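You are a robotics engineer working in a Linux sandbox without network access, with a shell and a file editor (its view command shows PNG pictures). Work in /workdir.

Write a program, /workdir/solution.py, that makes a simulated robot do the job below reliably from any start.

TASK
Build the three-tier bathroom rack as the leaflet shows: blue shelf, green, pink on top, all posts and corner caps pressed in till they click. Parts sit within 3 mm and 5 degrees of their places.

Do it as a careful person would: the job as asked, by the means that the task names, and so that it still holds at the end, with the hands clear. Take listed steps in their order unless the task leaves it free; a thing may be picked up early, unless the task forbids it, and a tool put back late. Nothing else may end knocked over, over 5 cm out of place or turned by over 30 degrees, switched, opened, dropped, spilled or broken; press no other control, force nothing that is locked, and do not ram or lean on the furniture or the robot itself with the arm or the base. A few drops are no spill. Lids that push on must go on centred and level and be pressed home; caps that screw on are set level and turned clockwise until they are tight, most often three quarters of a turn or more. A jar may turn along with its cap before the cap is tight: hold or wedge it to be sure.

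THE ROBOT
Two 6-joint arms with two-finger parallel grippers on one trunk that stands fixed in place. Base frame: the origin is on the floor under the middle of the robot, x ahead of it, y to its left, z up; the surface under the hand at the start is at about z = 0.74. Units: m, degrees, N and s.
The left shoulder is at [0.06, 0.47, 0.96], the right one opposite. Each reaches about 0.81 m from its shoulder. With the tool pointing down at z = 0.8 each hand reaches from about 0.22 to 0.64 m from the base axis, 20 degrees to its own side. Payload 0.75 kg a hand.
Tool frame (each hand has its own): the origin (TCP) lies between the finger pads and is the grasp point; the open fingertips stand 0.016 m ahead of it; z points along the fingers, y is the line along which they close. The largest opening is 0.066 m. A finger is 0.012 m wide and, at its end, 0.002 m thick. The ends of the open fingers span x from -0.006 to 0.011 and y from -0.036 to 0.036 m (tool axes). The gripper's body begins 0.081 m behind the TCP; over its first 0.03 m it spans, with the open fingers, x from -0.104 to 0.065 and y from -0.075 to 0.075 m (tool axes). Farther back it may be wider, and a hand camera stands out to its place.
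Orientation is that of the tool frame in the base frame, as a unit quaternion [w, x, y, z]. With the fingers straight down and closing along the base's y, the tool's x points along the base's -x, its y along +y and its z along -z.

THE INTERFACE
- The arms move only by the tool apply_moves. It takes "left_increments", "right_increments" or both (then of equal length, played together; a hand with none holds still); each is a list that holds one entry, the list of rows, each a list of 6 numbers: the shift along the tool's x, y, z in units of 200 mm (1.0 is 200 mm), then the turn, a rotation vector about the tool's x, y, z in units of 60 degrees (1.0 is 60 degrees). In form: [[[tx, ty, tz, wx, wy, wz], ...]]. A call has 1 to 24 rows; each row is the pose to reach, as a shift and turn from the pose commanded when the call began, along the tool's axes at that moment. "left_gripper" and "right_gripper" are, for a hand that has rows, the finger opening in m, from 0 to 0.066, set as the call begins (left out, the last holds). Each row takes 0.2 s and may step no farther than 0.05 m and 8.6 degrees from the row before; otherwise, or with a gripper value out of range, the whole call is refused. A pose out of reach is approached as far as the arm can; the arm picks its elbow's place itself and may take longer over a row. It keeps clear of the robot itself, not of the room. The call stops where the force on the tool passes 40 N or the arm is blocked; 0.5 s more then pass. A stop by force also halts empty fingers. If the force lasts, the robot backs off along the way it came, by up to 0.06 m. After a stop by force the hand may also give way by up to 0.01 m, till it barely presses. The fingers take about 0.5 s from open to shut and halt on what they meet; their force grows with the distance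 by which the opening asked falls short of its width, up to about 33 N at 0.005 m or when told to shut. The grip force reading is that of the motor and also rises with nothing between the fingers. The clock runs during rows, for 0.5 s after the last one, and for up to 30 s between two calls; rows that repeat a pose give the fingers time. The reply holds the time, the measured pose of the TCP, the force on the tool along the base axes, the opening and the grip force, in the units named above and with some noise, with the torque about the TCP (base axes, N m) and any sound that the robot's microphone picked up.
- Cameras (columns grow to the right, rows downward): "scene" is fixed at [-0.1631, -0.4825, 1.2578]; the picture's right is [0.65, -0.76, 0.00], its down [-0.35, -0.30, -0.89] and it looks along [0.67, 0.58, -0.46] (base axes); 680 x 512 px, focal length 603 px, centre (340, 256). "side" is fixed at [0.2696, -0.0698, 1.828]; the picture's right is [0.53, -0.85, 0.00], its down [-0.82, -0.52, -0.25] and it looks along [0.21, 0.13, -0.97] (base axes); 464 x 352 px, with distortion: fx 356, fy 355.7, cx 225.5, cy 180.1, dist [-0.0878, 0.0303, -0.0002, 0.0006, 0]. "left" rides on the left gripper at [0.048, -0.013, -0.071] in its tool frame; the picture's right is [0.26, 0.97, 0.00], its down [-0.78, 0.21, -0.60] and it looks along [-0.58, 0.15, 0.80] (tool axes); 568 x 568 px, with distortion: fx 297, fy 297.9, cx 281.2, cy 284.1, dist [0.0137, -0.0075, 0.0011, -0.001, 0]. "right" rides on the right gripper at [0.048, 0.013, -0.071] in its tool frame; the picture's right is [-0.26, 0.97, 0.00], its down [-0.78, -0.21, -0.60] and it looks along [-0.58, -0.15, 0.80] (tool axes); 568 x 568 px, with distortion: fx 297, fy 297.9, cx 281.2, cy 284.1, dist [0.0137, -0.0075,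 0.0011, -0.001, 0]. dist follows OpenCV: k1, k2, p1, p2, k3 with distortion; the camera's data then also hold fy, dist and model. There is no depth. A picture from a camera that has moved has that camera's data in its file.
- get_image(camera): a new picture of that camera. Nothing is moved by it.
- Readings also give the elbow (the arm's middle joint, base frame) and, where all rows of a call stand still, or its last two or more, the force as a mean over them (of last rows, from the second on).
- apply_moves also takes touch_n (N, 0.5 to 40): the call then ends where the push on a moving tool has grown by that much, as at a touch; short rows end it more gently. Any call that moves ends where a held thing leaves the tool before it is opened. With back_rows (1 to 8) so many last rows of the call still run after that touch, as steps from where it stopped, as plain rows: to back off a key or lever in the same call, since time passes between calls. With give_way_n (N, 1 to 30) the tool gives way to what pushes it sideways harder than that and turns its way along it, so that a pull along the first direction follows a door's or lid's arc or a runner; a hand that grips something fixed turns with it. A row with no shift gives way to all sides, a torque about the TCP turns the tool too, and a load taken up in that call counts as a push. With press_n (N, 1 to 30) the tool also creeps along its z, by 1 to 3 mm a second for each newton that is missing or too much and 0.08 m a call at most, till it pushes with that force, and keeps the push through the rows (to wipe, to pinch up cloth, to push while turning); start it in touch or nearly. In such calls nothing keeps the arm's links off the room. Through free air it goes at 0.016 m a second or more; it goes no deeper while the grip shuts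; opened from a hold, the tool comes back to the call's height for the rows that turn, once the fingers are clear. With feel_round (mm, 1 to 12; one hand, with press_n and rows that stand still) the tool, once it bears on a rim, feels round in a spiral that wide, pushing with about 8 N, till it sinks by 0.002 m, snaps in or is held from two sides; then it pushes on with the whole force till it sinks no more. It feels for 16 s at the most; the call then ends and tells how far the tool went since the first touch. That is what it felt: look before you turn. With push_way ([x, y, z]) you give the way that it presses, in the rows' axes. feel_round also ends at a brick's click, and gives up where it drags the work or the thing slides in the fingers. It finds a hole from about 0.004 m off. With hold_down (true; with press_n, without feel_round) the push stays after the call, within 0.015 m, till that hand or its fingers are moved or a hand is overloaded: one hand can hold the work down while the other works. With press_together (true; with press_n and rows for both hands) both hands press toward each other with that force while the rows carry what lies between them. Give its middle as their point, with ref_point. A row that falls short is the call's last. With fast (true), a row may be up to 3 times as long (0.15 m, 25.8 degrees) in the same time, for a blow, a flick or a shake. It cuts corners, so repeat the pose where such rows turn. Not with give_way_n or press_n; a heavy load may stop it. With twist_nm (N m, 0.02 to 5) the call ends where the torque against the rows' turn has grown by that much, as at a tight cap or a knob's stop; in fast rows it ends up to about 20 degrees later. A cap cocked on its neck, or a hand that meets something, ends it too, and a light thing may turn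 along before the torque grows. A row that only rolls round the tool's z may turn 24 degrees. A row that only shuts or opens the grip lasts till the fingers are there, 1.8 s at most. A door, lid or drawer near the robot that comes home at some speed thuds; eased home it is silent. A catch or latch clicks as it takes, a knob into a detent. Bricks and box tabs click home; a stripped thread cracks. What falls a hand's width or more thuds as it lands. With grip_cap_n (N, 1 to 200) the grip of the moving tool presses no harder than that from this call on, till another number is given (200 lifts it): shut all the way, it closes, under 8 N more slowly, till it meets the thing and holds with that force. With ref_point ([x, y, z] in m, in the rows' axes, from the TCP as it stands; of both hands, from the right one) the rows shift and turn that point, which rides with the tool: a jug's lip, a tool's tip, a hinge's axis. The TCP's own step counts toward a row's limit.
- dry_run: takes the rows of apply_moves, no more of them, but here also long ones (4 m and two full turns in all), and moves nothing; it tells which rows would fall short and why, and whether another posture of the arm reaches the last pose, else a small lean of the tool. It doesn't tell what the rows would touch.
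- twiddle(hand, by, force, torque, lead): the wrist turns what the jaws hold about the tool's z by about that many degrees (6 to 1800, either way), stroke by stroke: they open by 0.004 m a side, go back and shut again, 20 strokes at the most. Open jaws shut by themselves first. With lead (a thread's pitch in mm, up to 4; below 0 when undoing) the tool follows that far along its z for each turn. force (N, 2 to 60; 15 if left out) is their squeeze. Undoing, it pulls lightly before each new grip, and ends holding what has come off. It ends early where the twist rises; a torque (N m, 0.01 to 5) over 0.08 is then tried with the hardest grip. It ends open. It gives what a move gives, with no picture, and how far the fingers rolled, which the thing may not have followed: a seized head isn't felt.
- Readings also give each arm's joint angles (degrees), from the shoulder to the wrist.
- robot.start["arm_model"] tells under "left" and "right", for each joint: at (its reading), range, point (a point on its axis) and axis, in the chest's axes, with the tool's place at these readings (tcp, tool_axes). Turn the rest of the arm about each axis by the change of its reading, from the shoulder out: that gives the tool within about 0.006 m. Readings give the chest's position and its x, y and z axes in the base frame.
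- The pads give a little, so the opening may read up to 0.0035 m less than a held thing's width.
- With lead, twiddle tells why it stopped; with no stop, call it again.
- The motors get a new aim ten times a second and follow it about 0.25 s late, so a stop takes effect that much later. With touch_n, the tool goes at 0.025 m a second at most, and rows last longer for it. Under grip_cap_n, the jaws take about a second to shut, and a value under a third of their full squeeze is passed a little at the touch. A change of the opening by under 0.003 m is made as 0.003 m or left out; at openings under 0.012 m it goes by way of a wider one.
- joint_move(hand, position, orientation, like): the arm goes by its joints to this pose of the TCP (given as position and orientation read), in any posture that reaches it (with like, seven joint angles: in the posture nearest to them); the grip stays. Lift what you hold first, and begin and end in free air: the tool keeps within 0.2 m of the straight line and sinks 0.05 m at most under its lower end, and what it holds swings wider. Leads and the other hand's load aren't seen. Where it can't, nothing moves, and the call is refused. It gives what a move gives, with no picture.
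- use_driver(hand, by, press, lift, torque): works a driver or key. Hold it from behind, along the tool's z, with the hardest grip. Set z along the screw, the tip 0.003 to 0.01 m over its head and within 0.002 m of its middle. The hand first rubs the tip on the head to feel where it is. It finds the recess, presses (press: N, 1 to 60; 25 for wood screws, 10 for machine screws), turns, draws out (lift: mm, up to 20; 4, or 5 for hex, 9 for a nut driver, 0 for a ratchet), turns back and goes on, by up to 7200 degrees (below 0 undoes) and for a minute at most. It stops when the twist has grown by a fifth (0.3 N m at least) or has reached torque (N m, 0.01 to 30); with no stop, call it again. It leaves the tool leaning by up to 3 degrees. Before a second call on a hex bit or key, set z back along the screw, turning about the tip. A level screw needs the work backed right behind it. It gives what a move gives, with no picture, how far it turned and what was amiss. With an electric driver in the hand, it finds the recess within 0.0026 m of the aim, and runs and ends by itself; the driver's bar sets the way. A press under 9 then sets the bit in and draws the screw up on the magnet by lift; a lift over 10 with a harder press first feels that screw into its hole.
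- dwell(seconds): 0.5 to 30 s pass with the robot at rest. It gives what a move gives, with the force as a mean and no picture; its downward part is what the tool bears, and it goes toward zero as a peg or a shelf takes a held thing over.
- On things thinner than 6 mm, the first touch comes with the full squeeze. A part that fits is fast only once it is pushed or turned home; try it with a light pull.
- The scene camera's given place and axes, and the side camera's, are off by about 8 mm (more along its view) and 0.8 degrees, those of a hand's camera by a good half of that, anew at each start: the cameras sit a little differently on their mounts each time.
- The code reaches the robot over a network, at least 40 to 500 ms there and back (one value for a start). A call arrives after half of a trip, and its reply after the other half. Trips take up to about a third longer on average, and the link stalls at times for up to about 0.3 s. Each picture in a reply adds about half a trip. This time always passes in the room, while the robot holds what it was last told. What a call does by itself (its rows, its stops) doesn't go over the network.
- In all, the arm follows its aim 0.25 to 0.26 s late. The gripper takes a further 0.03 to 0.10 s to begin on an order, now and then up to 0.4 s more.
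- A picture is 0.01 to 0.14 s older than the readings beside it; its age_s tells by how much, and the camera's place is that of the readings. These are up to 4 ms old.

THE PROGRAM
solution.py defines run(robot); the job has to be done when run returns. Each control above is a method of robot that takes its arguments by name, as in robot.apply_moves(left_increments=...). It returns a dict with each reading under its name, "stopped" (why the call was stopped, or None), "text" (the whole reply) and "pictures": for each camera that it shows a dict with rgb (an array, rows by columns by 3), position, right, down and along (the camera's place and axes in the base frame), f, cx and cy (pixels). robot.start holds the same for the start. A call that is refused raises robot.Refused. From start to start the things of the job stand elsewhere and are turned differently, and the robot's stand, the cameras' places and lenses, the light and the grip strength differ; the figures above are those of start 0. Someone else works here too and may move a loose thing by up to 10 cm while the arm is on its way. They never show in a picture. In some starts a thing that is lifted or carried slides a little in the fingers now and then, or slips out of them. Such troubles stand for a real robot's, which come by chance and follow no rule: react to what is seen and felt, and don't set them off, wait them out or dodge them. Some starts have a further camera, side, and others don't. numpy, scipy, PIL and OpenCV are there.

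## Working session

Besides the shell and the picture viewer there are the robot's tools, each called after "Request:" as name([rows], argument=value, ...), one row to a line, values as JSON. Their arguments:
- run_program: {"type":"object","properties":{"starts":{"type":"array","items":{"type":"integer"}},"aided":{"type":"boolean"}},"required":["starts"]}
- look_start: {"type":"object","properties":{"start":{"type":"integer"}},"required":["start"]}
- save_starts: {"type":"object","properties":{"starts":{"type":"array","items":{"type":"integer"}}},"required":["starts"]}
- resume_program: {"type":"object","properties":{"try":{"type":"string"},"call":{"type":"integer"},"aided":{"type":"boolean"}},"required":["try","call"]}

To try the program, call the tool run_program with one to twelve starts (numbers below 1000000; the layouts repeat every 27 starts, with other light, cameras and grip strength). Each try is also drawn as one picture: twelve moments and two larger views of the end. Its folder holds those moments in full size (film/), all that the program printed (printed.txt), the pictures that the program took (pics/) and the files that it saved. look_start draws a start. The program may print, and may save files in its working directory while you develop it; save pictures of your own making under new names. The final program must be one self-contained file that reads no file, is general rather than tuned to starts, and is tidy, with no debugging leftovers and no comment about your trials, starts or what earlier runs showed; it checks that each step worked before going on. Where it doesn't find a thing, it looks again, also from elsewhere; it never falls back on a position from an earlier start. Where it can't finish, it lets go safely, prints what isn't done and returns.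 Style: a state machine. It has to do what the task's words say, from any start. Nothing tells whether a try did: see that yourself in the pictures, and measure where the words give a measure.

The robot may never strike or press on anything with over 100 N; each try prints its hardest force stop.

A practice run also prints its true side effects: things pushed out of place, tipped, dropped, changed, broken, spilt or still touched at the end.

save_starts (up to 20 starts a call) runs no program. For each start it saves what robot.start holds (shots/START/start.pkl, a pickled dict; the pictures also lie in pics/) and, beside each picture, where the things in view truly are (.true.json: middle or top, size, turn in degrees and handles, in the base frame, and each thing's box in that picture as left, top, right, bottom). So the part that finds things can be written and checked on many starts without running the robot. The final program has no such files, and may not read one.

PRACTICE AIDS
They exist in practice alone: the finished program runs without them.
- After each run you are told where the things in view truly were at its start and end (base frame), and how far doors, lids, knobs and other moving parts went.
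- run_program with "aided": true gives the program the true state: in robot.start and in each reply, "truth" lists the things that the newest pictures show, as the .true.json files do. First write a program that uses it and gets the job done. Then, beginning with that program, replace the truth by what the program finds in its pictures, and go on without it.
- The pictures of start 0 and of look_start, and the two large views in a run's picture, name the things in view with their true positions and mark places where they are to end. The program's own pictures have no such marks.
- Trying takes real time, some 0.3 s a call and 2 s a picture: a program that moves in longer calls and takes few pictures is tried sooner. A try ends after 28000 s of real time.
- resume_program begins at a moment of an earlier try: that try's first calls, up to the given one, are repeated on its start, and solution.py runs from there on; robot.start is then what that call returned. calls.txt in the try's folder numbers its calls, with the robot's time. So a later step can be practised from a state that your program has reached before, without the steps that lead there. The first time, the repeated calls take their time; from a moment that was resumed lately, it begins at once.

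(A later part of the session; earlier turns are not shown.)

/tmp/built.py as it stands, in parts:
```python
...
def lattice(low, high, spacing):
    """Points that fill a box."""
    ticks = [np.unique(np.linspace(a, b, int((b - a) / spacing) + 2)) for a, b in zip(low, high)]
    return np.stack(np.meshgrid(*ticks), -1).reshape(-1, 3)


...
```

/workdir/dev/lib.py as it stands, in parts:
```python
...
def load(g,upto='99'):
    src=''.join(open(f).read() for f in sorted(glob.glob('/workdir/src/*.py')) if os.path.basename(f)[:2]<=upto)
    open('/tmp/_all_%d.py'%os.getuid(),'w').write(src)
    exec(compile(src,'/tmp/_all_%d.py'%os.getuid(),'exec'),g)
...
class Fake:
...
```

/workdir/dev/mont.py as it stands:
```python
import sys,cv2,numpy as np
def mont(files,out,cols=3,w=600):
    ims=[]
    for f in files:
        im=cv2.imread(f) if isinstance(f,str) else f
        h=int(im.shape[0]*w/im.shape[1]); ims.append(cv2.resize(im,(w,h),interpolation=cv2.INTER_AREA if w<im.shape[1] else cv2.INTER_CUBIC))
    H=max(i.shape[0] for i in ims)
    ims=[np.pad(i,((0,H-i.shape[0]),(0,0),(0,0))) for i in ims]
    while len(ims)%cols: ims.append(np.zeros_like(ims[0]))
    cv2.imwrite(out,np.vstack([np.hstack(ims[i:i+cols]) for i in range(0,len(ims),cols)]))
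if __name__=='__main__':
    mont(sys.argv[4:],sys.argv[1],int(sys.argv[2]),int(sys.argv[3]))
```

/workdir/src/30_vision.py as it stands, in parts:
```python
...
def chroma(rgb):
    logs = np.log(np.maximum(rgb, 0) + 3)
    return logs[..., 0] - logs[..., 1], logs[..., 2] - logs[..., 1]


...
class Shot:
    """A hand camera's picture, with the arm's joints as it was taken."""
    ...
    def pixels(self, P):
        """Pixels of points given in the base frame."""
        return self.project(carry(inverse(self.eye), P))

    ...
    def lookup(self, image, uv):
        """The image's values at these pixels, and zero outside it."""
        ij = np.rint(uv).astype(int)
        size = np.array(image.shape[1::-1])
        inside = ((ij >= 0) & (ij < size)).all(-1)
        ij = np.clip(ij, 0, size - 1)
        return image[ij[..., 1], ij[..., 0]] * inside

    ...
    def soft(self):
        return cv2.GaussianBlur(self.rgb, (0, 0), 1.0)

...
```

```bash
cd /workdir; cat src/75_hands.py
```

```text
# ------------------------------------------------------- what the hands do

SEARCH_PATTERN = np.array([0 * X, 0 * X, X, -X, Y, -Y]) * 1.5 * MM
TIP = np.array([PAD, 0, FINGERTIP])
EMPTY = 0.8 * MM        # shut fingers read less than this
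SLIDES = [pose(turn(Y * tilt * DEG), (x * MM, 0, z * MM))       # how a load may shift between the pads
          for tilt, x, z in product((0, -11, 11), (0, -4.8, 4.8), (0, -5, 7))]


def sight_pin(shots, kind, expected, prior, reaches=(12, 8, 5, 3, 2, 2)):
    return fit(shots, pin_marks(kind), expected, prior, reaches)


def sight_load(arm, sight):
    """Fit a hand's load where it should be, unless it fits clearly better where it may have slid to."""
    def merit(fitted):
        # A shelf fits about as well one floor slot along, so a shift across the pads must earn its place.
        across = carry(inverse(arm.pose) @ fitted.pose @ inverse(arm.load.grasp), TIP)[0] - PAD
        return fitted.hits * fitted.share / (1 + (across / 0.012) ** 2)

    found = sight(arm.pose @ arm.load.grasp)
    slid = sight(max((sight(arm.pose @ slide @ arm.load.grasp) for slide in SLIDES), key=merit).pose)
    LOG_('  slid?', round(merit(slid) / max(merit(found), 1), 2), round(slid.share, 2), gap(slid.pose, found.pose) / np.repeat([MM, DEG], 3))
    return slid if slid.share > 0.45 and merit(slid) > 1.15 * merit(found) else found


def past_load(shot):
    """The picture without what the hand's load hides."""
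    load = shot.arm.load
    if load is None:
        return shot
    if load.what in COLOURS:
        return shot.without([], cv2.dilate(shot.coloured(load.what).astype(np.uint8), np.ones((25, 25), np.uint8)))
    return shot.without(Pin(load.what, shot.tool @ load.grasp).pieces)


class Hands:
    """The two arms' skills. Each checks its own result and raises Trouble if it is amiss."""

    def __init__(self, robot):
        self.left, self.right = Arm(robot, 'left'), Arm(robot, 'right')
        self.scene = Scene(self.left.chain.shoulder)
        self.random = np.random.default_rng(0)

    @property
    def holder(self):
        return next((arm for arm in (self.left, self.right) if arm.load is not None), None)

    def other(self, arm):
        return self.right if arm is self.left else self.left

    def other_cloud(self, arm):
        other = self.other(arm)
        held = [] if other.load is None else [other.load.cloud(other.pose @ other.load.grasp)]
        return np.vstack([arm_cloud(other, other.q)] + held)

    # Travel

    def travel(self, arm, q, opening=None):
        """Go to a posture round all that is known. False if there is no way."""
        widest = max(arm.opening, opening or 0)
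        alone, beside = (Space(arm, clouds, widest, arm.load).clearance(q) for clouds in ([], [self.other_cloud(arm)]))
        if beside < min(alone, 0.018):
            return False
        route = Space(arm, self.scene.obstacles() + [self.other_cloud(arm)], widest, arm.load).route(q)
        if route is not None:
            arm.swing(*route, opening=opening)
        return route is not None

    def park(self, arm):
        rest = arm.chain.shoulder + (0.27, -0.06 * np.sign(arm.chain.shoulder[1]), 0.15)
        axes = aimed(arm.azimuth(rest), 0, np.clip(arm.q[5], -90 * DEG, 90 * DEG))
        if not self.travel(arm, arm.solve(pose(axes, rest))):
            raise Trouble(f'the {arm.side} arm finds no way to its rest')

    def go(self, arm, T, opening=None):
        """Go to a tool pose, sending the other arm away if it is in the way."""
        q = None if T is None else arm.solve(T)
        if q is None:
            raise Trouble(f"a place is out of the {arm.side} arm's reach")
        if not self.travel(arm, q, opening):
            self.park(self.other(arm))
            if not self.travel(arm, q, opening):
                raise Trouble(f'the {arm.side} arm finds no way')

    @staticmethod
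    def draw_back(arm, way):
        """Shift the tool by as much of this way as the arm can."""
        for share in (1, 0.7, 0.4):
            if arm.line_to(shifted(arm.pose, share * way), 0.01) is not None:
                return arm.slide(shifted(arm.pose, share * way), 0.008)

    def get_clear(self, arm):
        """Feel whether the load is still there, and take the hand out of close quarters."""
        load = arm.load
        if load is not None and arm.grip(0) < EMPTY:
            arm.load = None
            if load.what in COLOURS:
                T = arm.pose @ load.grasp
                self.scene.shelves[load.what] = flat_pose(*T[:2, 3], load.rest[2, 3], heading(T[:3, 0]))
        space = Space(arm, self.scene.obstacles() + [self.other_cloud(arm)], None, arm.load)
        if space.clearance(arm.q) < 0.012:
            if arm.load is None:
                self.let_go(arm)
            else:
                self.draw_back(arm, 0.03 * Z)

    # Gripping

    def close_on(self, arm, tool, grip, what):
        """Come in along the fingers, shut them, and feel whether the part is between them."""
        arm.slide(backed(tool, 4 * MM))
        arm.settle(backed(tool, 2 * MM), TIP, (0.8 * MM, 1.2 * MM, 1.8 * MM), twist=1.5 * DEG)
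        if norm(gap(tool, arm.pose)[:3]) > 6 * MM:
            raise Trouble(f'something is in the way of the {arm.side} hand')
        arm.slide(tool, touching=True)
        width = arm.grip(0)
        LOG_('  shut on', what, round(width / MM, 1), 'of', grip.width / MM, gap(tool, arm.pose)[:3] / MM)
        if not max(grip.width - 5 * MM, EMPTY) < width < grip.width + 3 * MM:
            arm.grip(grip.opening)
            self.draw_back(arm, -STANDOFF * tool[:3, 2])
            raise Trouble(f'the {arm.side} hand shut to {width / MM:.1f} mm on a {what}')

    def let_go(self, arm, play=12 * MM):
        """Open a little and draw back along the fingers."""
        arm.load = None
        arm.grip(arm.opening + play)
        self.draw_back(arm, -0.045 * arm.pose[:3, 2])

    def gauge_pin(self, arm, shot):
        """Measure how the pin sits in the fingers."""
        kind = arm.load.what
        prior = spread_in(shot.tool, (2, 0.5, 2), (0.6, 4, 0.6))
        found = sight_load(arm, lambda T: sight_pin([shot], kind, T, prior, (10, 7, 5, 3, 2, 2)))
        DEBUG('gauge', shot, kind, found, shot.tool @ arm.load.grasp)
        if found.share < 0.4:
            raise Trouble(f'the {kind.name} is not seen in the {arm.side} hand')
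        arm.load.grasp = inverse(shot.tool) @ found.pose

    def look_closely(self, arm, pin):
        """Place a loose pin exactly, from the hand that hovers over it."""
        shot, guesses = arm.look(), [pin.pose]
        if pin.kind is CAP:
            guesses.append(lying(CAP, pin.middle, heading(-pin.pose[:3, 2])))
        spread = ((8, 8, 2), (1.5, 1.5, 0.1)) if pin.upright else ((2, 8, 8), (15, 1.5, 0.1))
        found = max((sight_pin([shot], pin.kind, T, spread_in(T, *spread)) for T in guesses), key=lambda f: f.hits)
        DEBUG('pick', shot, pin.kind, found, pin.pose)
        if found.share < 0.45:
            raise Trouble(f'a {pin.kind.name} is not where it was')
        pin.pose = found.pose

    def pick_pin(self, pin, arm, grips):
        """Take a loose post or cap, after a close look at it."""
        for attempt in range(5):
            _, grip = best_grip(arm, self.scene.obstacles(pin), pin.pose, grips)
            if grip is None:
                raise Trouble(f'the {arm.side} hand has no grip on a {pin.kind.name}')
            hover = backed(pin.pose @ inverse(grip.grasp), STANDOFF)
            way = gap(hover, arm.pose)
            if attempt and norm(way[:3]) < 0.01 and norm(way[3:]) < 10 * DEG:
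                break
            self.go(arm, hover, grip.opening)
            self.look_closely(arm, pin)
        else:
            raise Trouble(f'the {pin.kind.name} keeps shifting')
        if abs(arm.opening - grip.opening) > 3 * MM:
            arm.grip(grip.opening)
        self.close_on(arm, pin.pose @ inverse(grip.grasp), grip, pin.kind.name)
        self.scene.pins.remove(pin)
        rough = grip.slew is not None
        T = pin.pose @ pose(turn(X * grip.slew)) if rough else pin.pose
        arm.load = Load(pin.kind, inverse(arm.pose) @ T, None if pin.upright else T, rough)
        self.draw_back(arm, 0.03 * Z)
        if not rough:
            arm.load.centre()
        if pin.kind is POST:
            self.gauge_pin(arm, arm.look())

    def set_pin_down(self, arm, place):
        pin, tool = Pin(arm.load.what, place), place @ inverse(arm.load.grasp)
        self.go(arm, shifted(tool, 0.03 * Z))
        arm.slide(shifted(tool, 4 * MM * Z), 0.008)
        arm.settle(shifted(tool, 3 * MM * Z), TIP, (3 * MM, 3 * MM, MM), np.eye(3), 3 * DEG)
        arm.slide(tool, touching=True)
        self.scene.pins.append(pin)
        self.let_go(arm)
        return pin

    def sweep(self, cap, arm, first, last):
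        """Push a cap along the table with the held post."""
        tip = carry(arm.load.grasp, -PEG * Z)
        self.go(arm, shifted(first, 0.04 * Z))
        arm.slide(shifted(first, 3 * MM * Z), 0.008)
        arm.settle(first, tip, (3 * MM, 3 * MM, MM), np.eye(3), 3 * DEG)
        arm.slide(last, 0.004, touching=True)
        cap.pose = shifted(cap.pose, gap(last, first)[:3] - 0.016 * unit(gap(last, first)[:3]))
        self.draw_back(arm, 0.04 * Z)
        self.gauge_pin(arm, arm.look())

    # From hand to hand

    def plan_handover(self, giver, grips):
        """A posture of the giver from which the other hand can take the pin, and that grip."""
        taker, side = self.other(giver), np.sign(giver.chain.shoulder[1])
        random, options = self.random, []
        for _ in range(2500):
            place = random.uniform((0.32, -0.2, 0.93), (0.52, 0.2, 1.15))
            azimuth, tilt, roll = random.uniform((10, 20, -180), (110, 100, 180)) * DEG
            tool, grip = pose(aimed(side * azimuth, tilt, roll), place), grips[random.integers(len(grips))]
            q_take = taker.solve(tool)
            q_give = None if q_take is None else giver.solve(tool @ grip.grasp @ inverse(giver.load.grasp))
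            if q_give is not None:
                sight = unit(tool[:3, :3] @ (0.07 * Z - taker.mount[:3, 3]))
                cost = strain(taker, q_take) + strain(giver, q_give) + 2 * sight[2] + 3 * place[2]
                options.append((cost, q_give, tool, grip))
        obstacles, best = self.scene.obstacles(), (np.inf, None, None)
        for cost, q_give, tool, grip in sorted(options, key=lambda option: option[0]):
            if cost >= best[0]:
                break
            way = [taker.solve(backed(tool, back)) for back in (0, STANDOFF)]
            away = giver.solve(backed(giver.pose_at(q_give), 0.045))
            if way[1] is None or away is None or np.abs([way[1] - way[0], away - q_give]).max() > 30 * DEG:
                continue
            room = min([Space(taker, obstacles, grip.opening).clearance(q) for q in way]
                       + [Space(giver, obstacles, None, giver.load).clearance(q) for q in (q_give, away)])
            between = Space(taker, [arm_cloud(giver, q_give)], grip.opening).clearance(way[0])
            if room > 0.022 and between > 0:
                best = min(best, (cost + 2 * np.exp(-between / (3 * MM)), q_give, grip), key=lambda b: b[0])
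        return best[1:]

    def hand_over(self, giver):
        """The other hand takes the pin by its free end."""
        taker, load = self.other(giver), giver.load
        if load.what is POST and load.held_at > POST.body / 2:
            load.grasp = load.grasp @ POST_ENDS_SWAPPED
        q, grip = self.plan_handover(giver, top_grips(load.what, peg=load.what is CAP and load.held_at > 0))
        if grip is None:
            load.rough = True
            raise Trouble('no way to pass the part from hand to hand')
        LOG_('  handover', q / DEG, giver.pose_at(q)[:3, 3], taker.solve(giver.pose_at(q) @ load.grasp @ inverse(grip.grasp)) / DEG)
        self.go(giver, giver.pose_at(q))
        pin = giver.pose @ load.grasp
        self.go(taker, backed(pin @ inverse(grip.grasp), STANDOFF), grip.opening)
        giver.grip(0)
        pin, shot = giver.pose @ load.grasp, taker.look()
        found = sight_load(giver, lambda T: sight_pin([shot], load.what, T, spread_in(T, 3, (2, 2, 0.1))))
        DEBUG('take', shot, load.what, found, pin)
        if found.share < 0.35:
            raise Trouble(f'the {taker.side} hand does not see the {load.what.name} that it is to take')
        if norm(found.pose[:3, 3] - pin[:3, 3]) > 0.01 or angle_between(found.pose[:3, 2], pin[:3, 2]) > 10 * DEG:
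            load.grasp = inverse(giver.pose) @ found.pose
            raise Trouble(f'the {load.what.name} has slid in the {giver.side} hand')
        self.close_on(taker, found.pose @ inverse(grip.grasp), grip, load.what.name)
        taker.load = Load(load.what, inverse(taker.pose) @ found.pose)
        taker.load.centre()
        self.let_go(giver)

    # Building

    def sight_tier(self, shot, tier):
        """The pose of the rack's top shelf."""
        expected = self.scene.tier_pose(tier)
        view = past_load(shot).without([piece for pin in self.scene.rack_pins() for piece in pin.pieces
                                        if pin.pose[2, 3] > expected[2, 3] - 0.01])
        found = refine_shelf(view, COLOURS[tier], expected, spread_in(expected, (10, 10, 3), (1, 1, 3)))
        DEBUG('tier', view, COLOURS[tier], found, expected)
        if not good_shelf(found):
            raise Trouble('the rack is not where it was')
        self.scene.note_tier(found.pose)
        return found.pose

    def pose_over(self, shelf, hole, grasp, obstacles):
        """The tool pose that brings a held pin to a shelf's hole, with the camera over the shelf; or None."""
        arm, options = self.left, []
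        space = Space(arm, obstacles, 0.032)
        for spin in np.arange(24) * np.pi / 12:
            tool = shelf @ pose(turn(Z * spin), hole) @ inverse(grasp)
            way = [arm.solve(shifted(tool, lift * Z)) for lift in (-0.005, 0.045)]
            if way[0] is not None and way[1] is not None:
                facing = unit(shelf[:3, :3] @ -hole) @ tool[:3, 0]
                options.append((strain(arm, way[0]) + strain(arm, way[1]) - min(facing, 0.6), tool, way))
        return next((tool for _, tool, way in sorted(options, key=lambda option: option[0])
                     if space.clearance(way[1]) > 0.012), None)

    def hover_over(self, tier, corner, grasp, opening=None):
        tool = self.pose_over(self.scene.tier_pose(tier), HOLES[corner], grasp, self.scene.obstacles())
        if tool is None:
            raise Trouble('a corner of the rack is out of reach')
        self.go(self.left, shifted(tool, 0.04 * Z), opening)
        return tool

    def seat_pin(self, tier, corner):
        """Put the left hand's pin into a corner, press it and let go."""
        arm, scene = self.left, self.scene
        self.hover_over(tier, corner, arm.load.grasp)
        clicks = arm.clicks
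        for offset in SEARCH_PATTERN:
            shot = arm.look()
            self.gauge_pin(arm, shot)
            shelf, grasp = self.sight_tier(shot, tier), arm.load.grasp
            seat = pose(frame_along(shelf[:3, 2], (shot.tool @ grasp)[:3, 0]), carry(shelf, HOLES[corner]) + offset)
            tool, tip = seat @ inverse(grasp), carry(grasp, -PEG * Z)
            if self.feel_in(tool, tip, PEG):
                break
            arm.slide(shifted(tool, 0.04 * Z))
        else:
            raise Trouble(f'the {arm.load.what.name} does not find its hole')
        arm.load = None
        scene.seated.add((tier, corner))
        if arm.clicks > clicks or arm.press(tip, 20, 5 * MM):
            scene.clicked.add((tier, corner))
        self.let_go(arm)

    def feel_in(self, tool, point, depth, twist=1.0 * DEG):
        """Lower the left hand's load over the last bit of a plug fit. False if it sits on the rim."""
        arm = self.left
        above = shifted(tool, (depth + 4 * MM) * Z)
        arm.slide(above)
        arm.settle(above, point, axes=np.eye(3), twist=twist)
        LOG_('  above', (carry(arm.pose, point) - carry(tool, point)) / MM, gap(arm.pose, tool)[3:] / DEG, arm.force)
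        for lift, leeway in ((depth - 6 * MM, 3.8 * MM), (0, 6 * MM)):
            arm.slide(shifted(tool, lift * Z), 0.004, touching=True)
            LOG_('  feel_in', lift, (carry(arm.pose, point) - carry(tool, point)) / MM, arm.force)
            if (carry(arm.pose, point) - carry(tool, point))[2] > lift + leeway:
                return False
        return True

    def press_home(self, tier, corner):
        """Press on a seated pin with the shut fingers, till it clicks or is felt to be home."""
        arm, scene, top = self.left, self.scene, TIER_PINS[tier].top * Z
        tool = self.hover_over(tier, corner, grasp_at(DOWN, top, 0), 0.0)
        shelf = self.sight_tier(arm.look(), tier)
        tool = shifted(tool, carry(shelf, HOLES[corner] + top) - carry(tool, TIP))
        arm.slide(shifted(tool, 8 * MM * Z))
        arm.settle(shifted(tool, 8 * MM * Z), TIP)
        arm.slide(tool, 0.004, touching=True)
        clicked = arm.press(TIP, 33, 8 * MM)
        proud = gap(arm.pose, tool)[2]
        LOG_('  pressed home', clicked, proud / MM)
        arm.slide(shifted(tool, 0.03 * Z))
        if not clicked and abs(proud) > 2 * MM:
            raise Trouble(f'a {TIER_PINS[tier].name} does not go home')
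        scene.clicked.add((tier, corner))

    # Shelves

    def gauge_shelf(self, arm, shot):
        """Measure how the shelf sits in the fingers."""
        colour = arm.load.what
        found = sight_load(arm, lambda T: refine_shelf(shot, colour, T, belief(4 * MM, 3 * DEG)))
        DEBUG('held', shot, colour, found, shot.tool @ arm.load.grasp)
        if found.share < 0.4 or found.hits < 25:
            raise Trouble(f'the {colour} shelf is not seen in the hand')
        arm.load.grasp = inverse(shot.tool) @ found.pose

    def shelf_goal(self, grasp, place, space, lifts=(-0.005, 0.05)):
        """Cost and tool pose for holding a shelf at a place, either way round, and this far above it."""
        arm, options = self.left, []
        for half_turn in (0, np.pi):
            tool = place @ pose(turn(Z * half_turn)) @ inverse(grasp)
            way = [arm.solve(shifted(tool, lift * Z)) for lift in lifts]
            if all(q is not None and space.clearance(q, 0.02) > 0 for q in way):
                options.append((max(strain(arm, q) for q in way), tool))
        return min(options, key=lambda option: option[0], default=(None, None))

    def shelf_grip(self, shelf, place, here, there):
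        """A grip by which a shelf can be taken among the obstacles here and set down among those there."""
        space = Space(self.left, there, 0.024)
        _, grip = best_grip(self.left, here, shelf, WALL_GRIPS, lambda way: self.shelf_goal(way.grasp, place, space)[0])
        return grip

    def holding_at(self, place):
        """The tool pose that brings the held shelf to a place."""
        space = Space(self.left, self.scene.fixtures())
        _, tool = self.shelf_goal(self.left.load.grasp, place, space, (0, 0.03))
        if tool is None:
            raise Trouble("the shelf's place is out of reach")
        return tool

    def pick_shelf(self, colour, place):
        """Take a shelf by a wall, so that it can be set down at this place."""
        arm, scene = self.left, self.scene
        for attempt in range(5):
            shelf, others = scene.shelves[colour], scene.obstacles(colour)
            grip = self.shelf_grip(shelf, place, others, others)
            if grip is None:
                raise Trouble(f'no grip on the {colour} shelf')
            hover = backed(shelf @ inverse(grip.grasp), STANDOFF)
            way = gap(hover, arm.pose)
            if attempt and norm(way[:3]) < 0.01 and norm(way[3:]) < 5 * DEG:
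                break
            self.go(arm, hover, grip.opening)
            shot = arm.look()
            found = refine_shelf(shot, colour, shelf, spread_in(shelf, (10, 10, 3), (1, 1, 3)))
            DEBUG('shelf', shot, colour, found, shelf)
            if not good_shelf(found):
                raise Trouble(f'the {colour} shelf is not where it was')
            scene.shelves[colour] = found.pose
        else:
            raise Trouble(f'the {colour} shelf keeps shifting')
        self.close_on(arm, shelf @ inverse(grip.grasp), grip, 'shelf')
        arm.load = Load(colour, inverse(arm.pose) @ shelf, scene.shelves.pop(colour))
        self.draw_back(arm, 0.03 * Z)
        self.gauge_shelf(arm, arm.look())

    def set_shelf_down(self, place):
        arm, colour = self.left, self.left.load.what
        self.go(arm, shifted(self.holding_at(place), 0.03 * Z))
        self.gauge_shelf(arm, arm.look())
        tool = self.holding_at(place)
        arm.slide(shifted(tool, -3 * MM * Z), 0.008, touching=True)
        self.scene.shelves[colour] = tool @ arm.load.grasp
        self.let_go(arm, 18 * MM)

    def peep_past_shelf(self, shot):
        """A tool pose near the held shelf's place from which the camera sees much of the rack."""
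        arm, scene, view = self.left, self.scene, past_load(shot)
        tool = self.holding_at(scene.tier_pose(scene.tiers))
        edges = carry(scene.tier_pose(scene.tiers - 1), SHELF_EDGES[0])
        space, options = Space(arm, scene.obstacles(), None, arm.load), []
        for way in lattice((-0.15, -0.15, 0.045), (0.15, 0.15, 0.075), 0.031):
            q = arm.solve(shifted(tool, way))
            if q is not None and space.clearance(q) > 0.015:
                seen = view.lookup(view.free, view.project(carry(inverse(shifted(tool, way) @ arm.mount), edges)))
                options.append((8 * norm(way) + strain(arm, q) - 10 * min(seen.mean(), 0.4), shifted(tool, way)))
        return min(options, key=lambda option: option[0], default=(0, None))[1]

    def seat_shelf(self):
        """Lower the held shelf on to the four posts and let go."""
        arm, scene = self.left, self.scene
        tier = scene.tiers
        for offset in SEARCH_PATTERN:
            self.go(arm, self.peep_past_shelf(arm.look()))
            self.sight_tier(arm.look(), tier - 1)
            place = shifted(scene.tier_pose(tier), offset)
            self.go(arm, shifted(self.holding_at(place), 0.03 * Z))
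            self.gauge_shelf(arm, arm.look())
            if self.feel_in(self.holding_at(place), arm.load.grasp[:3, 3], PEG, 0.35 * DEG):
                self.gauge_shelf(arm, arm.look())
                heights = carry(arm.pose @ arm.load.grasp, HOLES)[:, 2] - place[2, 3]
                LOG_('  corner heights', heights / MM)
                if heights.max() < 7 * MM:
                    scene.tiers += 1
                    return self.let_go(arm, 18 * MM)
            self.draw_back(arm, 0.03 * Z)
            self.gauge_shelf(arm, arm.look())
        raise Trouble('the shelf does not find the posts')
```

```bash
cd /workdir; cat dev/exp.py dev/lib.py dev/t_stock.py dev/dev_solution.py dev/build.py; ls runs/029_start30 runs/029_start30/pics | head -40; ls shots | wc -l; ls shots/3 shots/3/pics
```

```text
from lib import *
import lib,traceback,resource
FH=[None];SPY=[None];CNT=[0]
def LOG_(*a):
    if FH[0] is None:FH[0]=open('log.txt','a')
    print(*a,file=FH[0],flush=True)
def loud(*a):
    LOG_('!!',*a);print(f'[{SPY[0].n} {SPY[0].t:.0f}s]',*a)
class Spy:
    """logs every call"""
    def __init__(s,robot): s.r=robot;s.start=robot.start;s.Refused=robot.Refused;s.n=0;s.t=0;s.truth=robot.start.get('truth');s.calls=open('moves.txt','a');SPY[0]=s
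    def __getattr__(s,k):
        f=getattr(s.r,k)
        def g(**a):
            r=f(**a);s.n+=1
            if r.get('truth'):s.truth=r['truth']
            s.t=r.get('time_s',s.t)
            if k!='get_image' and 'time_s' in r:
                h='right' if 'right_increments' in a or a.get('hand')=='right' else 'left'
                extra=[l for l in r['text'].split('\n') if not l.startswith(('right_','left_','chest','time_s','left joints','right joints','truth'))]
                line=('   #',s.n,h[0],'t',r['time_s'],'rows',len(a.get(h+'_increments',[[]])[0]),'p',np.array(r[h+'_position'])*1000,'F',r[h+'_contact_force'],'w',r[h+'_grip_width'],r[h+'_grip_force'],{x:y for x,y in a.items() if 'incr' not in x} or '',extra or '')
                print(*line,file=s.calls,flush=True)
                if extra:LOG_(*line)
            return r
        return g
def pr(T): return f'{T[:3,3]*1000} z{T[:3,2].round(3)} yaw {heading(T[:3,0])/DEG:.2f}'
def pack(s): return dict(rgb=np.float16(s.rgb),eye=s.eye,tool=s.tool,focal=s.focal,centre=s.centre,dist=s.dist,free=np.packbits(s.free),side=s.arm.side,opening=s.opening,q=s.q)
def DEBUG(tag,shot,what,found,expected):
    CNT[0]+=1;g=gap(found.pose,expected)/np.repeat([MM,DEG],3);R=shot.tool[:3,:3]
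    LOG_(f'  [{CNT[0]} #{SPY[0].n}] {tag} {shot.arm.side[0]} {getattr(what,"name",what)} share {found.share:.2f} hits {found.hits:.0f} moved(tool) {R.T@g[:3]} {R.T@g[3:]} in tool {(inverse(shot.tool)@found.pose)[:3,3]/MM}')
    def uv(T):
        if isinstance(what,str):return shot.pixels(carry(T,SHELF_EDGES[0]))
        return shot.pixels(carry(T,silhouette(shot,inverse(shot.eye)@T,what.pieces,3)[0]))
    im=canvas(shot,2);dots(im,uv(expected),2,(0,0,255),2);dots(im,uv(found.pose),2,(0,255,255),3);outline_free(im,shot,2)
    cv2.putText(im,f'{CNT[0]} {tag}',(10,40),0,1.2,(255,255,255),2);cv2.imwrite(f'd{CNT[0]:03d}_{tag}.jpg',im,[1,80])
    pickle.dump(dict(pack(shot),tag=tag,what=getattr(what,'name',what),found=found.pose,expected=expected),open(f'd{CNT[0]:03d}.pkl','wb'))
def SHOTS_(shots):
    pickle.dump([pack(s) for s in shots],open(f'shots_{SPY[0].n}.pkl','wb'));LOG_('  shots',SPY[0].n,len(shots))
class _P(pickle.Pickler):
    def persistent_id(s,o):
        if isinstance(o,(Spy,Fake)):return 'robot'
        if o is POST:return 'POST'
        if o is CAP:return 'CAP'
        if isinstance(o,Shot):return 'shot'
def STATE(job,state):
    s=SPY[0];sc=job.scene
    LOG_(f'== {state.__name__} #{s.n} t {s.t:.0f} tiers {sc.tiers} seated {len(sc.seated)} clicked {len(sc.clicked)} loose {len(sc.pins)}')
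    if state.__name__!='calibrate':_P(open(f'ck_{s.n}.pkl','wb')).dump((job,state.__name__))
def restore(robot,f):
    class U(pickle.Unpickler):
        def persistent_load(s,k):return {'robot':robot,'POST':POST,'CAP':CAP,'shot':None}[k]
    job,name=U(open(f,'rb')).load();job.eyes.first_shots=[];return job,name
def hooks():
    lib.LOG_,lib.DEBUG,lib.SHOTS_,lib.STATE,lib.print=LOG_,DEBUG,SHOTS_,STATE,loud
def dev_run(robot,run=None,call=None,state=None):
    hooks();robot=Spy(robot);t=time.process_time()
    if run is None: job=Job(robot);name='calibrate'
    else:
        job,name=restore(robot,glob.glob(f'/workdir/runs/{run}/ck_{call}.pkl')[0]);robot.n=call
        job.left.read(robot.start);job.right.read(robot.start)
    try:job.run(getattr(job,state or name))
    except Exception:
        LOG_(traceback.format_exc());print(traceback.format_exc()[-900:])
    loud('end: setbacks',job.setbacks,'detours',job.detours,'cpu',round(time.process_time()-t),'MB',resource.getrusage(0).ru_maxrss//1024)
import glob,pickle,time,sys,os
def load(g,upto='99'):
    src=''.join(open(f).read() for f in sorted(glob.glob('/workdir/src/*.py')) if os.path.basename(f)[:2]<=upto)
    open('/tmp/_all_%d.py'%os.getuid(),'w').write(src)
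    exec(compile(src,'/tmp/_all_%d.py'%os.getuid(),'exec'),g)
load(globals())
np.set_printoptions(precision=2,suppress=True,linewidth=220)
def canvas(shot,s=1): return cv2.resize((255*np.clip(shot.rgb[...,::-1]/220,0,1)**.75).astype(np.uint8),None,fx=s,fy=s,interpolation=cv2.INTER_CUBIC)
def dots(im,uv,s=1,col=(0,255,255),r=3):
    for u in uv:
        if np.abs(u).max()<2000: cv2.circle(im,tuple(np.rint(((u+.5)*s-.5)*4).astype(int)),r,col,-1,cv2.LINE_AA,2)
    return im
def outline_free(im,shot,s=1):
    c,_=cv2.findContours(cv2.resize(shot.free.astype(np.uint8),None,fx=s,fy=s),cv2.RETR_LIST,cv2.CHAIN_APPROX_NONE);cv2.drawContours(im,c,-1,(0,0,255),1);return im
class Fake:
    def __init__(s,start): s.start=start
def replay_shot(arm,pic,opening=.066):
    arm.q=arm.chain.backward(camera_pose(pic)@inverse(arm.given_mount));arm.opening=opening;return Shot(arm,pic)
from mont import mont

def load_shots(f): return [load_debug(d)[0] for d in pickle.load(open(f,'rb'))]
def load_debug(f):
    d=f if isinstance(f,dict) else pickle.load(open(f,'rb'));s=Shot.__new__(Shot)
    s.rgb=np.float32(d['rgb']);s.eye=d['eye'];s.tool=d['tool'];s.focal=d['focal'];s.centre=d['centre'];s.dist=d['dist'];s.opening=d['opening']
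    s.free=np.unpackbits(d['free'])[:s.rgb.shape[0]*s.rgb.shape[1]].reshape(s.rgb.shape[:2])>0
    class A:calibrated=True;mount=inverse(d['tool'])@d['eye'];side=d['side']
    s.arm=A;return s,d
from exp import *
import resource
d=sys.argv[1];lib.LOG_=lambda *a:print(*a) if len(sys.argv)>3 else 0
n=int(sys.argv[2]);cks=sorted(int(f.split('_')[-1][:-4]) for f in glob.glob(d+'/ck_*'));ck=max(c for c in cks if c<n)
J,_=restore(None,f'{d}/ck_{ck}.pkl');shots=load_shots(f'{d}/shots_{n}.pkl')
J.eyes.first_shots=[]if J.scene.charted else load_shots(f'{d}/shots_{n}.pkl')+load_shots(f'{d}/shots_{n}.pkl')
t=time.time();print(J.eyes.take_stock(shots),time.time()-t,resource.getrusage(0).ru_maxrss//1024,'MB')
import sys;sys.path.insert(0,'/workdir/dev')
from exp import *
def run(robot): dev_run(robot)
"""src/*.py -> tidy single file"""
import ast,glob,sys,re
src=''.join(open(f).read() for f in sorted(glob.glob('/workdir/src/*.py')))
lines=src.split('\n');drop=set()
for n in ast.walk(ast.parse(src)):
    if isinstance(n,ast.Expr) and isinstance(n.value,ast.Call) and getattr(n.value.func,'id','') in('DEBUG','STATE','LOG_','SHOTS_'):
        drop|=set(range(n.lineno-1,n.end_lineno))
out='\n'.join(l for i,l in enumerate(lines) if i not in drop and not l.endswith('# dbg')).rstrip()+'\n'
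out=re.sub(r'\n{4,}','\n\n\n',out)
tree=ast.parse(out)
names={}
for n in ast.walk(tree):
    for k in('id','attr'):
        if hasattr(n,k) and isinstance(getattr(n,'ctx',None),ast.Load):names[getattr(n,k)]=1
for n in ast.walk(tree):
    d=n.name if isinstance(n,(ast.FunctionDef,ast.ClassDef)) else n.id if isinstance(n,ast.Name) and isinstance(n.ctx,ast.Store) else n.attr if isinstance(n,ast.Attribute) and isinstance(n.ctx,ast.Store) else None
    if d and d not in names and d not in('run','_','__init__') and f"'{d}'" not in out:print('unused',d,n.lineno)
for f in ast.walk(tree):
    if isinstance(f,ast.FunctionDef):
        used={n.id for n in ast.walk(f) if isinstance(n,ast.Name) and isinstance(n.ctx,ast.Load)}
        for n in ast.walk(f):
            d=n.id if isinstance(n,ast.Name) and isinstance(n.ctx,ast.Store) else n.arg if isinstance(n,ast.arg) else None
            if d and d not in used and d not in('_','self'):print('unused local',d,f.name)
for i,l in enumerate(out.split('\n')):
    if len(l)>120:print('long',i+1,len(l),l.strip()[:60])
open(sys.argv[1] if sys.argv[1:] else '/tmp/built.py','w').write(out);print(len(out.split('\n')),'lines')
runs/029_start30:
ck_67.pkl
log.txt
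moves.txt
pics
printed.txt
shots_104.pkl
solution.py

runs/029_start30/pics:
000_left.json
000_left.png
000_right.json
000_right.png
000_scene.json
000_scene.png
000_side.json
000_side.png
003_left.json
003_left.png
006_left.json
006_left.png
008_left.json
008_left.png
012_left.json
012_left.png
015_left.json
015_left.png
018_left.json
018_left.png
022_left.json
022_left.png
026_left.json
026_left.png
028_left.json
028_left.png
031_left.json
031_left.png
033_left.json
033_left.png
27
shots/3:
pics
start.pkl

shots/3/pics:
000_left.json
000_left.png
000_left.true.json
000_right.json
000_right.png
000_right.true.json
000_scene.json
000_scene.png
000_scene.true.json
000_side.json
000_side.png
000_side.true.json
```

Request:
save_starts(starts=[100,101,102,103,104,105,106,107,108,109,110,111,112,113,114,115,116,117,118,119])

```text
shots/100: start.pkl, pics/000_scene.true.json, pics/000_right.true.json, pics/000_left.true.json, pics/000_side.true.json
shots/101: start.pkl, pics/000_scene.true.json, pics/000_right.true.json, pics/000_left.true.json, pics/000_side.true.json
shots/102: start.pkl, pics/000_scene.true.json, pics/000_right.true.json, pics/000_left.true.json, pics/000_side.true.json
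shots/103: start.pkl, pics/000_scene.true.json, pics/000_right.true.json, pics/000_left.true.json, pics/000_side.true.json
shots/104: start.pkl, pics/000_scene.true.json, pics/000_right.true.json, pics/000_left.true.json, pics/000_side.true.json
shots/105: start.pkl, pics/000_scene.true.json, pics/000_right.true.json, pics/000_left.true.json, pics/000_side.true.json
shots/106: start.pkl, pics/000_scene.true.json, pics/000_right.true.json, pics/000_left.true.json, pics/000_side.true.json
shots/107: start.pkl, pics/000_scene.true.json, pics/000_right.true.json, pics/000_left.true.json, pics/000_side.true.json
shots/108: start.pkl, pics/000_scene.true.json, pics/000_right.true.json, pics/000_left.true.json, pics/000_side.true.json
shots/109: start.pkl, pics/000_scene.true.json, pics/000_right.true.json, pics/000_left.true.json, pics/000_side.true.json
shots/110: start.pkl, pics/000_scene.true.json, pics/000_right.true.json, pics/000_left.true.json, pics/000_side.true.json
shots/111: start.pkl, pics/000_scene.true.json, pics/000_right.true.json, pics/000_left.true.json, pics/000_side.true.json
shots/112: start.pkl, pics/000_scene.true.json, pics/000_right.true.json, pics/000_left.true.json, pics/000_side.true.json
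shots/113: start.pkl, pics/000_scene.true.json, pics/000_right.true.json, pics/000_left.true.json, pics/000_side.true.json
shots/114: start.pkl, pics/000_scene.true.json, pics/000_right.true.json, pics/000_left.true.json, pics/000_side.true.json
shots/115: start.pkl, pics/000_scene.true.json, pics/000_right.true.json, pics/000_left.true.json, pics/000_side.true.json
shots/116: start.pkl, pics/000_scene.true.json, pics/000_right.true.json, pics/000_left.true.json, pics/000_side.true.json
shots/117: start.pkl, pics/000_scene.true.json, pics/000_right.true.json, pics/000_left.true.json, pics/000_side.true.json
shots/118: start.pkl, pics/000_scene.true.json, pics/000_right.true.json, pics/000_left.true.json, pics/000_side.true.json
shots/119: start.pkl, pics/000_scene.true.json, pics/000_right.true.json, pics/000_left.true.json, pics/000_side.true.json
```

```bash
cd /workdir/dev; python mont.py /tmp/m.png 4 400 ../runs/029_start30/pics/000_left.png ../runs/029_start30/pics/000_right.png ../runs/029_start30/pics/003_left.png ../runs/029_start30/pics/006_left.png ../runs/029_start30/pics/008_left.png ../runs/029_start30/pics/012_left.png ../runs/029_start30/pics/015_left.png ../runs/029_start30/pics/000_scene.png; ls ../runs/029_start30/pics/*.png | wc -l
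```

```text
48
```

View /tmp/m.png

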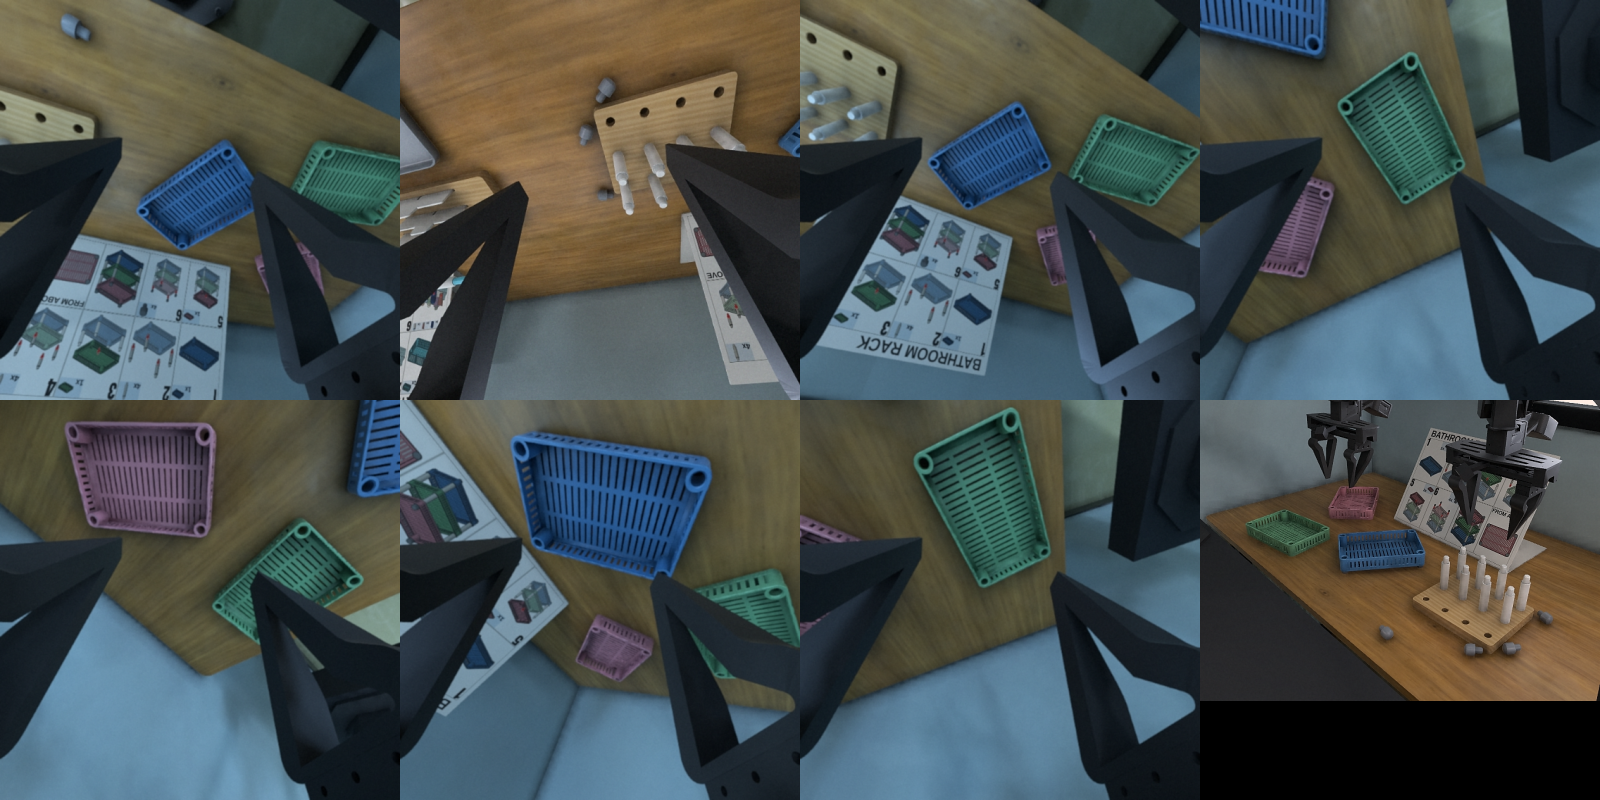

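```bash
cd /workdir/dev; cat > t_wb.py <<'E'
from lib import *
import json
from PIL import Image
rows=[]
def pics():
    for d in sorted(glob.glob('/workdir/shots/*'),key=lambda d:int(d.split('/')[-1])):
        st=pickle.load(open(d+'/start.pkl','rb'))
        for side in('left','right'):yield int(d.split('/')[-1]),side,st,st['pictures'][side]
if __name__=='__main__':
  for n,side,st,p in pics():
    arm=Arm(Fake(st),side);g=arm.gains;arm.gains=np.ones(3,np.float32);s=Shot(arm,p)
    P=lattice((0.27,-0.45,TABLE),(0.6,0.55,TABLE),0.004).reshape(-1,3);uv=s.pixels(P);ok=s.lookup(s.free,uv);soft=s.soft
    ij=np.rint(uv[ok]).astype(int);c=soft[ij[:,1],ij[:,0]];a,b=chroma(c)
    m=np.median(c,0);near=(np.abs(a-np.median(a))<.1)&(np.abs(b-np.median(b))<.15)
    print(n,side[0],ok.sum(),'med',m.round(),'ab',np.median(a).round(2),np.median(b).round(2),'share',near.mean().round(2),'gains',g)
E
python t_wb.py
```

```text
0 l 7844 med [70. 59. 37.] ab 0.26 -0.48 share 0.57 gains [1.41 1.47 1.6 ]
0 r 5873 med [135. 102.  60.] ab 0.27 -0.51 share 0.81 gains [0.9  0.93 0.97]
1 l 10045 med [127. 107.  79.] ab 0.19 -0.35 share 0.71 gains [0.86 0.85 0.8 ]
1 r 8945 med [151. 121.  82.] ab 0.23 -0.36 share 0.83 gains [0.83 0.83 0.82]
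2 l 9836 med [84. 77. 58.] ab 0.22 -0.38 share 0.42 gains [1.05 1.08 1.1 ]
2 r 7328 med [105.  85.  57.] ab 0.21 -0.39 share 0.83 gains [1.17 1.15 1.15]
3 l 9968 med [85. 71. 52.] ab 0.22 -0.43 share 0.64 gains [1.16 1.15 1.12]
3 r 7236 med [110.  90.  58.] ab 0.19 -0.41 share 0.88 gains [1.08 1.04 1.03]
4 l 6022 med [78. 74. 50.] ab 0.23 -0.47 share 0.57 gains [1.2  1.22 1.29]
4 r 9647 med [152. 125.  74.] ab 0.22 -0.52 share 0.77 gains [0.82 0.81 0.85]
5 l 9674 med [72. 65. 55.] ab 0.16 -0.33 share 0.49 gains [1.38 1.33 1.3 ]
5 r 8634 med [110.  84.  54.] ab 0.27 -0.43 share 0.77 gains [1.14 1.17 1.16]
6 l 9735 med [79. 76. 56.] ab 0.25 -0.5 share 0.47 gains [1.04 1.07 1.18]
6 r 6132 med [134. 104.  64.] ab 0.25 -0.48 share 0.81 gains [0.89 0.9  0.96]
7 l 8252 med [99. 91. 57.] ab 0.21 -0.47 share 0.63 gains [0.99 0.98 1.02]
7 r 9085 med [126.  98.  59.] ab 0.24 -0.5 share 0.82 gains [0.95 0.96 1.03]
8 l 8404 med [88. 80. 58.] ab 0.19 -0.37 share 0.27 gains [0.98 1.01 1.03]
8 r 8344 med [121.  91.  56.] ab 0.29 -0.47 share 0.8 gains [0.99 1.05 1.1 ]
9 l 9035 med [91. 87. 61.] ab 0.19 -0.4 share 0.31 gains [0.96 0.99 1.05]
9 r 7529 med [135. 103.  63.] ab 0.26 -0.45 share 0.85 gains [0.88 0.91 0.93]
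10 l 9806 med [102.  87.  65.] ab 0.2 -0.41 share 0.67 gains [1.01 0.99 0.98]
10 r 7703 med [116.  88.  55.] ab 0.27 -0.46 share 0.83 gains [1.05 1.09 1.14]
11 l 9674 med [98. 81. 55.] ab 0.2 -0.36 share 0.57 gains [1.07 1.08 1.07]
11 r 7120 med [104.  85.  60.] ab 0.19 -0.32 share 0.86 gains [1.16 1.14 1.07]
12 l 7317 med [88. 77. 56.] ab 0.22 -0.4 share 0.35 gains [1.17 1.21 1.33]
12 r 7954 med [123.  96.  61.] ab 0.25 -0.44 share 0.78 gains [0.97 0.99 1.02]
13 l 5902 med [66. 73. 64.] ab -0.35 -0.27 share 0.03 gains [1.3  1.23 1.2 ]
13 r 9770 med [117.  93.  58.] ab 0.25 -0.45 share 0.85 gains [1.03 1.04 1.08]
14 l 9697 med [123.  92.  61.] ab 0.31 -0.52 share 0.69 gains [0.82 0.89 0.93]
14 r 7439 med [157. 122.  76.] ab 0.24 -0.45 share 0.92 gains [0.76 0.76 0.76]
15 l 7187 med [91. 80. 61.] ab 0.2 -0.42 share 0.56 gains [1.08 1.08 1.13]
15 r 5192 med [119.  94.  63.] ab 0.22 -0.41 share 0.69 gains [0.99 1.01 1.04]
16 l 9501 med [79. 72. 48.] ab 0.25 -0.52 share 0.53 gains [1.11 1.17 1.32]
16 r 6628 med [120.  94.  59.] ab 0.24 -0.44 share 0.82 gains [0.98 0.99 1.01]
17 l 9829 med [91. 77. 53.] ab 0.25 -0.5 share 0.61 gains [1.02 1.05 1.1 ]
17 r 9060 med [120.  94.  61.] ab 0.24 -0.43 share 0.74 gains [0.96 0.98 1.  ]
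18 l 9663 med [82. 68. 50.] ab 0.2 -0.43 share 0.72 gains [1.3  1.26 1.24]
18 r 8359 med [104.  82.  54.] ab 0.24 -0.42 share 0.82 gains [1.19 1.2  1.19]
19 l 9065 med [112.  99.  67.] ab 0.19 -0.43 share 0.65 gains [0.88 0.84 0.8 ]
19 r 8378 med [116.  93.  57.] ab 0.24 -0.44 share 0.75 gains [1.02 1.02 1.05]
20 l 6641 med [85. 75. 51.] ab 0.22 -0.41 share 0.55 gains [1.11 1.13 1.15]
20 r 8932 med [119.  94.  61.] ab 0.24 -0.44 share 0.83 gains [1.02 1.03 1.04]
21 l 9363 med [88. 75. 55.] ab 0.26 -0.45 share 0.56 gains [1.07 1.13 1.18]
21 r 7996 med [131. 106.  69.] ab 0.22 -0.43 share 0.76 gains [0.92 0.91 0.9 ]
22 l 9550 med [98. 83. 57.] ab 0.24 -0.41 share 0.64 gains [1.   1.02 1.  ]
22 r 9167 med [106.  85.  56.] ab 0.21 -0.41 share 0.9 gains [1.15 1.13 1.12]
23 l 8153 med [85. 79. 50.] ab 0.19 -0.48 share 0.62 gains [1.13 1.09 1.15]
23 r 7626 med [118.  96.  63.] ab 0.21 -0.41 share 0.79 gains [1.   0.98 0.98]
24 l 7948 med [76. 73. 57.] ab 0.22 -0.34 share 0.31 gains [1.05 1.09 1.09]
24 r 6509 med [136. 103.  66.] ab 0.27 -0.45 share 0.79 gains [0.86 0.89 0.91]
25 l 8934 med [84. 89. 58.] ab 0.21 -0.46 share 0.55 gains [0.97 0.97 1.02]
25 r 6997 med [123.  96.  63.] ab 0.23 -0.42 share 0.8 gains [0.99 1.   1.04]
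26 l 10044 med [88. 87. 72.] ab 0.18 -0.34 share 0.43 gains [0.98 0.96 0.92]
26 r 6948 med [132. 104.  68.] ab 0.24 -0.43 share 0.87 gains [0.9  0.89 0.87]
100 l 8544 med [110.  94.  59.] ab 0.21 -0.48 share 0.68 gains [0.94 0.91 0.92]
100 r 8625 med [132. 103.  62.] ab 0.25 -0.48 share 0.81 gains [0.89 0.9  0.93]
101 l 9901 med [78. 74. 56.] ab 0.18 -0.34 share 0.37 gains [1.16 1.14 1.14]
101 r 8123 med [145. 116.  79.] ab 0.23 -0.37 share 0.83 gains [0.85 0.85 0.81]
102 l 7653 med [84. 78. 49.] ab 0.19 -0.45 share 0.56 gains [1.17 1.14 1.2 ]
102 r 9126 med [128.  99.  63.] ab 0.26 -0.45 share 0.8 gains [0.94 0.96 1.01]
103 l 9801 med [180. 154. 112.] ab 0.22 -0.39 share 0.61 gains [0.57 0.57 0.55]
103 r 92 med [135.  97.  53.] ab 0.32 -0.59 share 1.0 gains [0.86 0.92 0.97]
104 l 8334 med [95. 85. 55.] ab 0.2 -0.44 share 0.63 gains [1.08 1.05 1.06]
104 r 8241 med [108.  86.  56.] ab 0.24 -0.39 share 0.76 gains [1.15 1.16 1.17]
105 l 9506 med [87. 82. 62.] ab 0.15 -0.35 share 0.57 gains [1.08 1.   0.95]
105 r 5696 med [109.  90.  62.] ab 0.18 -0.35 share 0.85 gains [1.13 1.09 1.05]
106 l 8193 med [82. 90. 65.] ab 0.14 -0.34 share 0.3 gains [0.97 0.93 0.93]
106 r 7506 med [114.  95.  65.] ab 0.19 -0.37 share 0.64 gains [1.11 1.09 1.06]
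107 l 7810 med [85. 84. 62.] ab 0.21 -0.4 share 0.26 gains [0.97 0.99 1.03]
107 r 7684 med [112.  86.  50.] ab 0.26 -0.53 share 0.83 gains [1.04 1.07 1.14]
108 l 8033 med [85. 82. 61.] ab 0.19 -0.45 share 0.6 gains [1.03 1.01 1.03]
108 r 5529 med [130. 100.  61.] ab 0.27 -0.49 share 0.81 gains [0.9  0.93 0.96]
109 l 8711 med [93. 80. 55.] ab 0.2 -0.4 share 0.44 gains [1.09 1.08 1.13]
109 r 524 med [107.  80.  44.] ab 0.27 -0.55 share 0.67 gains [1.1  1.13 1.16]
110 l 7259 med [104.  93.  66.] ab 0.15 -0.37 share 0.64 gains [1.01 0.95 0.91]
110 r 8249 med [110.  85.  55.] ab 0.26 -0.42 share 0.89 gains [1.08 1.11 1.1 ]
111 l 6907 med [83. 81. 61.] ab 0.21 -0.37 share 0.4 gains [1.03 1.05 1.07]
111 r 9210 med [110.  86.  55.] ab 0.25 -0.44 share 0.83 gains [1.09 1.11 1.13]
112 l 7816 med [93. 87. 56.] ab 0.19 -0.43 share 0.65 gains [1.02 1.01 1.02]
112 r 8749 med [93. 71. 44.] ab 0.26 -0.44 share 0.85 gains [1.28 1.32 1.35]
113 l 9383 med [102.  85.  59.] ab 0.22 -0.44 share 0.63 gains [1.01 1.01 1.03]
113 r 8121 med [125.  99.  63.] ab 0.24 -0.42 share 0.8 gains [0.96 0.97 0.99]
114 l 7236 med [86. 94. 75.] ab 0.1 -0.31 share 0.22 gains [0.94 0.88 0.88]
114 r 6912 med [101.  82.  51.] ab 0.21 -0.44 share 0.82 gains [1.16 1.13 1.16]
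115 l 10038 med [103.  93.  64.] ab 0.19 -0.45 share 0.67 gains [0.94 0.9  0.91]
115 r 8814 med [115.  95.  60.] ab 0.21 -0.47 share 0.73 gains [1.03 1.   1.03]
116 l 10206 med [116. 101.  75.] ab 0.25 -0.38 share 0.35 gains [0.73 0.77 0.77]
116 r 6308 med [156. 118.  75.] ab 0.26 -0.43 share 0.87 gains [0.77 0.79 0.78]
117 l 10240 med [116.  96.  71.] ab 0.27 -0.37 share 0.31 gains [0.8  0.86 0.87]
117 r 8317 med [144. 105.  67.] ab 0.3 -0.44 share 0.72 gains [0.81 0.88 0.92]
118 l 9127 med [117.  95.  72.] ab 0.23 -0.39 share 0.62 gains [0.91 0.92 0.92]
118 r 7364 med [124.  96.  65.] ab 0.24 -0.39 share 0.84 gains [0.99 1.01 1.  ]
119 l 9640 med [107.  91.  71.] ab 0.19 -0.33 share 0.31 gains [0.98 0.99 1.  ]
119 r 7970 med [141. 106.  68.] ab 0.28 -0.41 share 0.82 gains [0.84 0.88 0.85]
```

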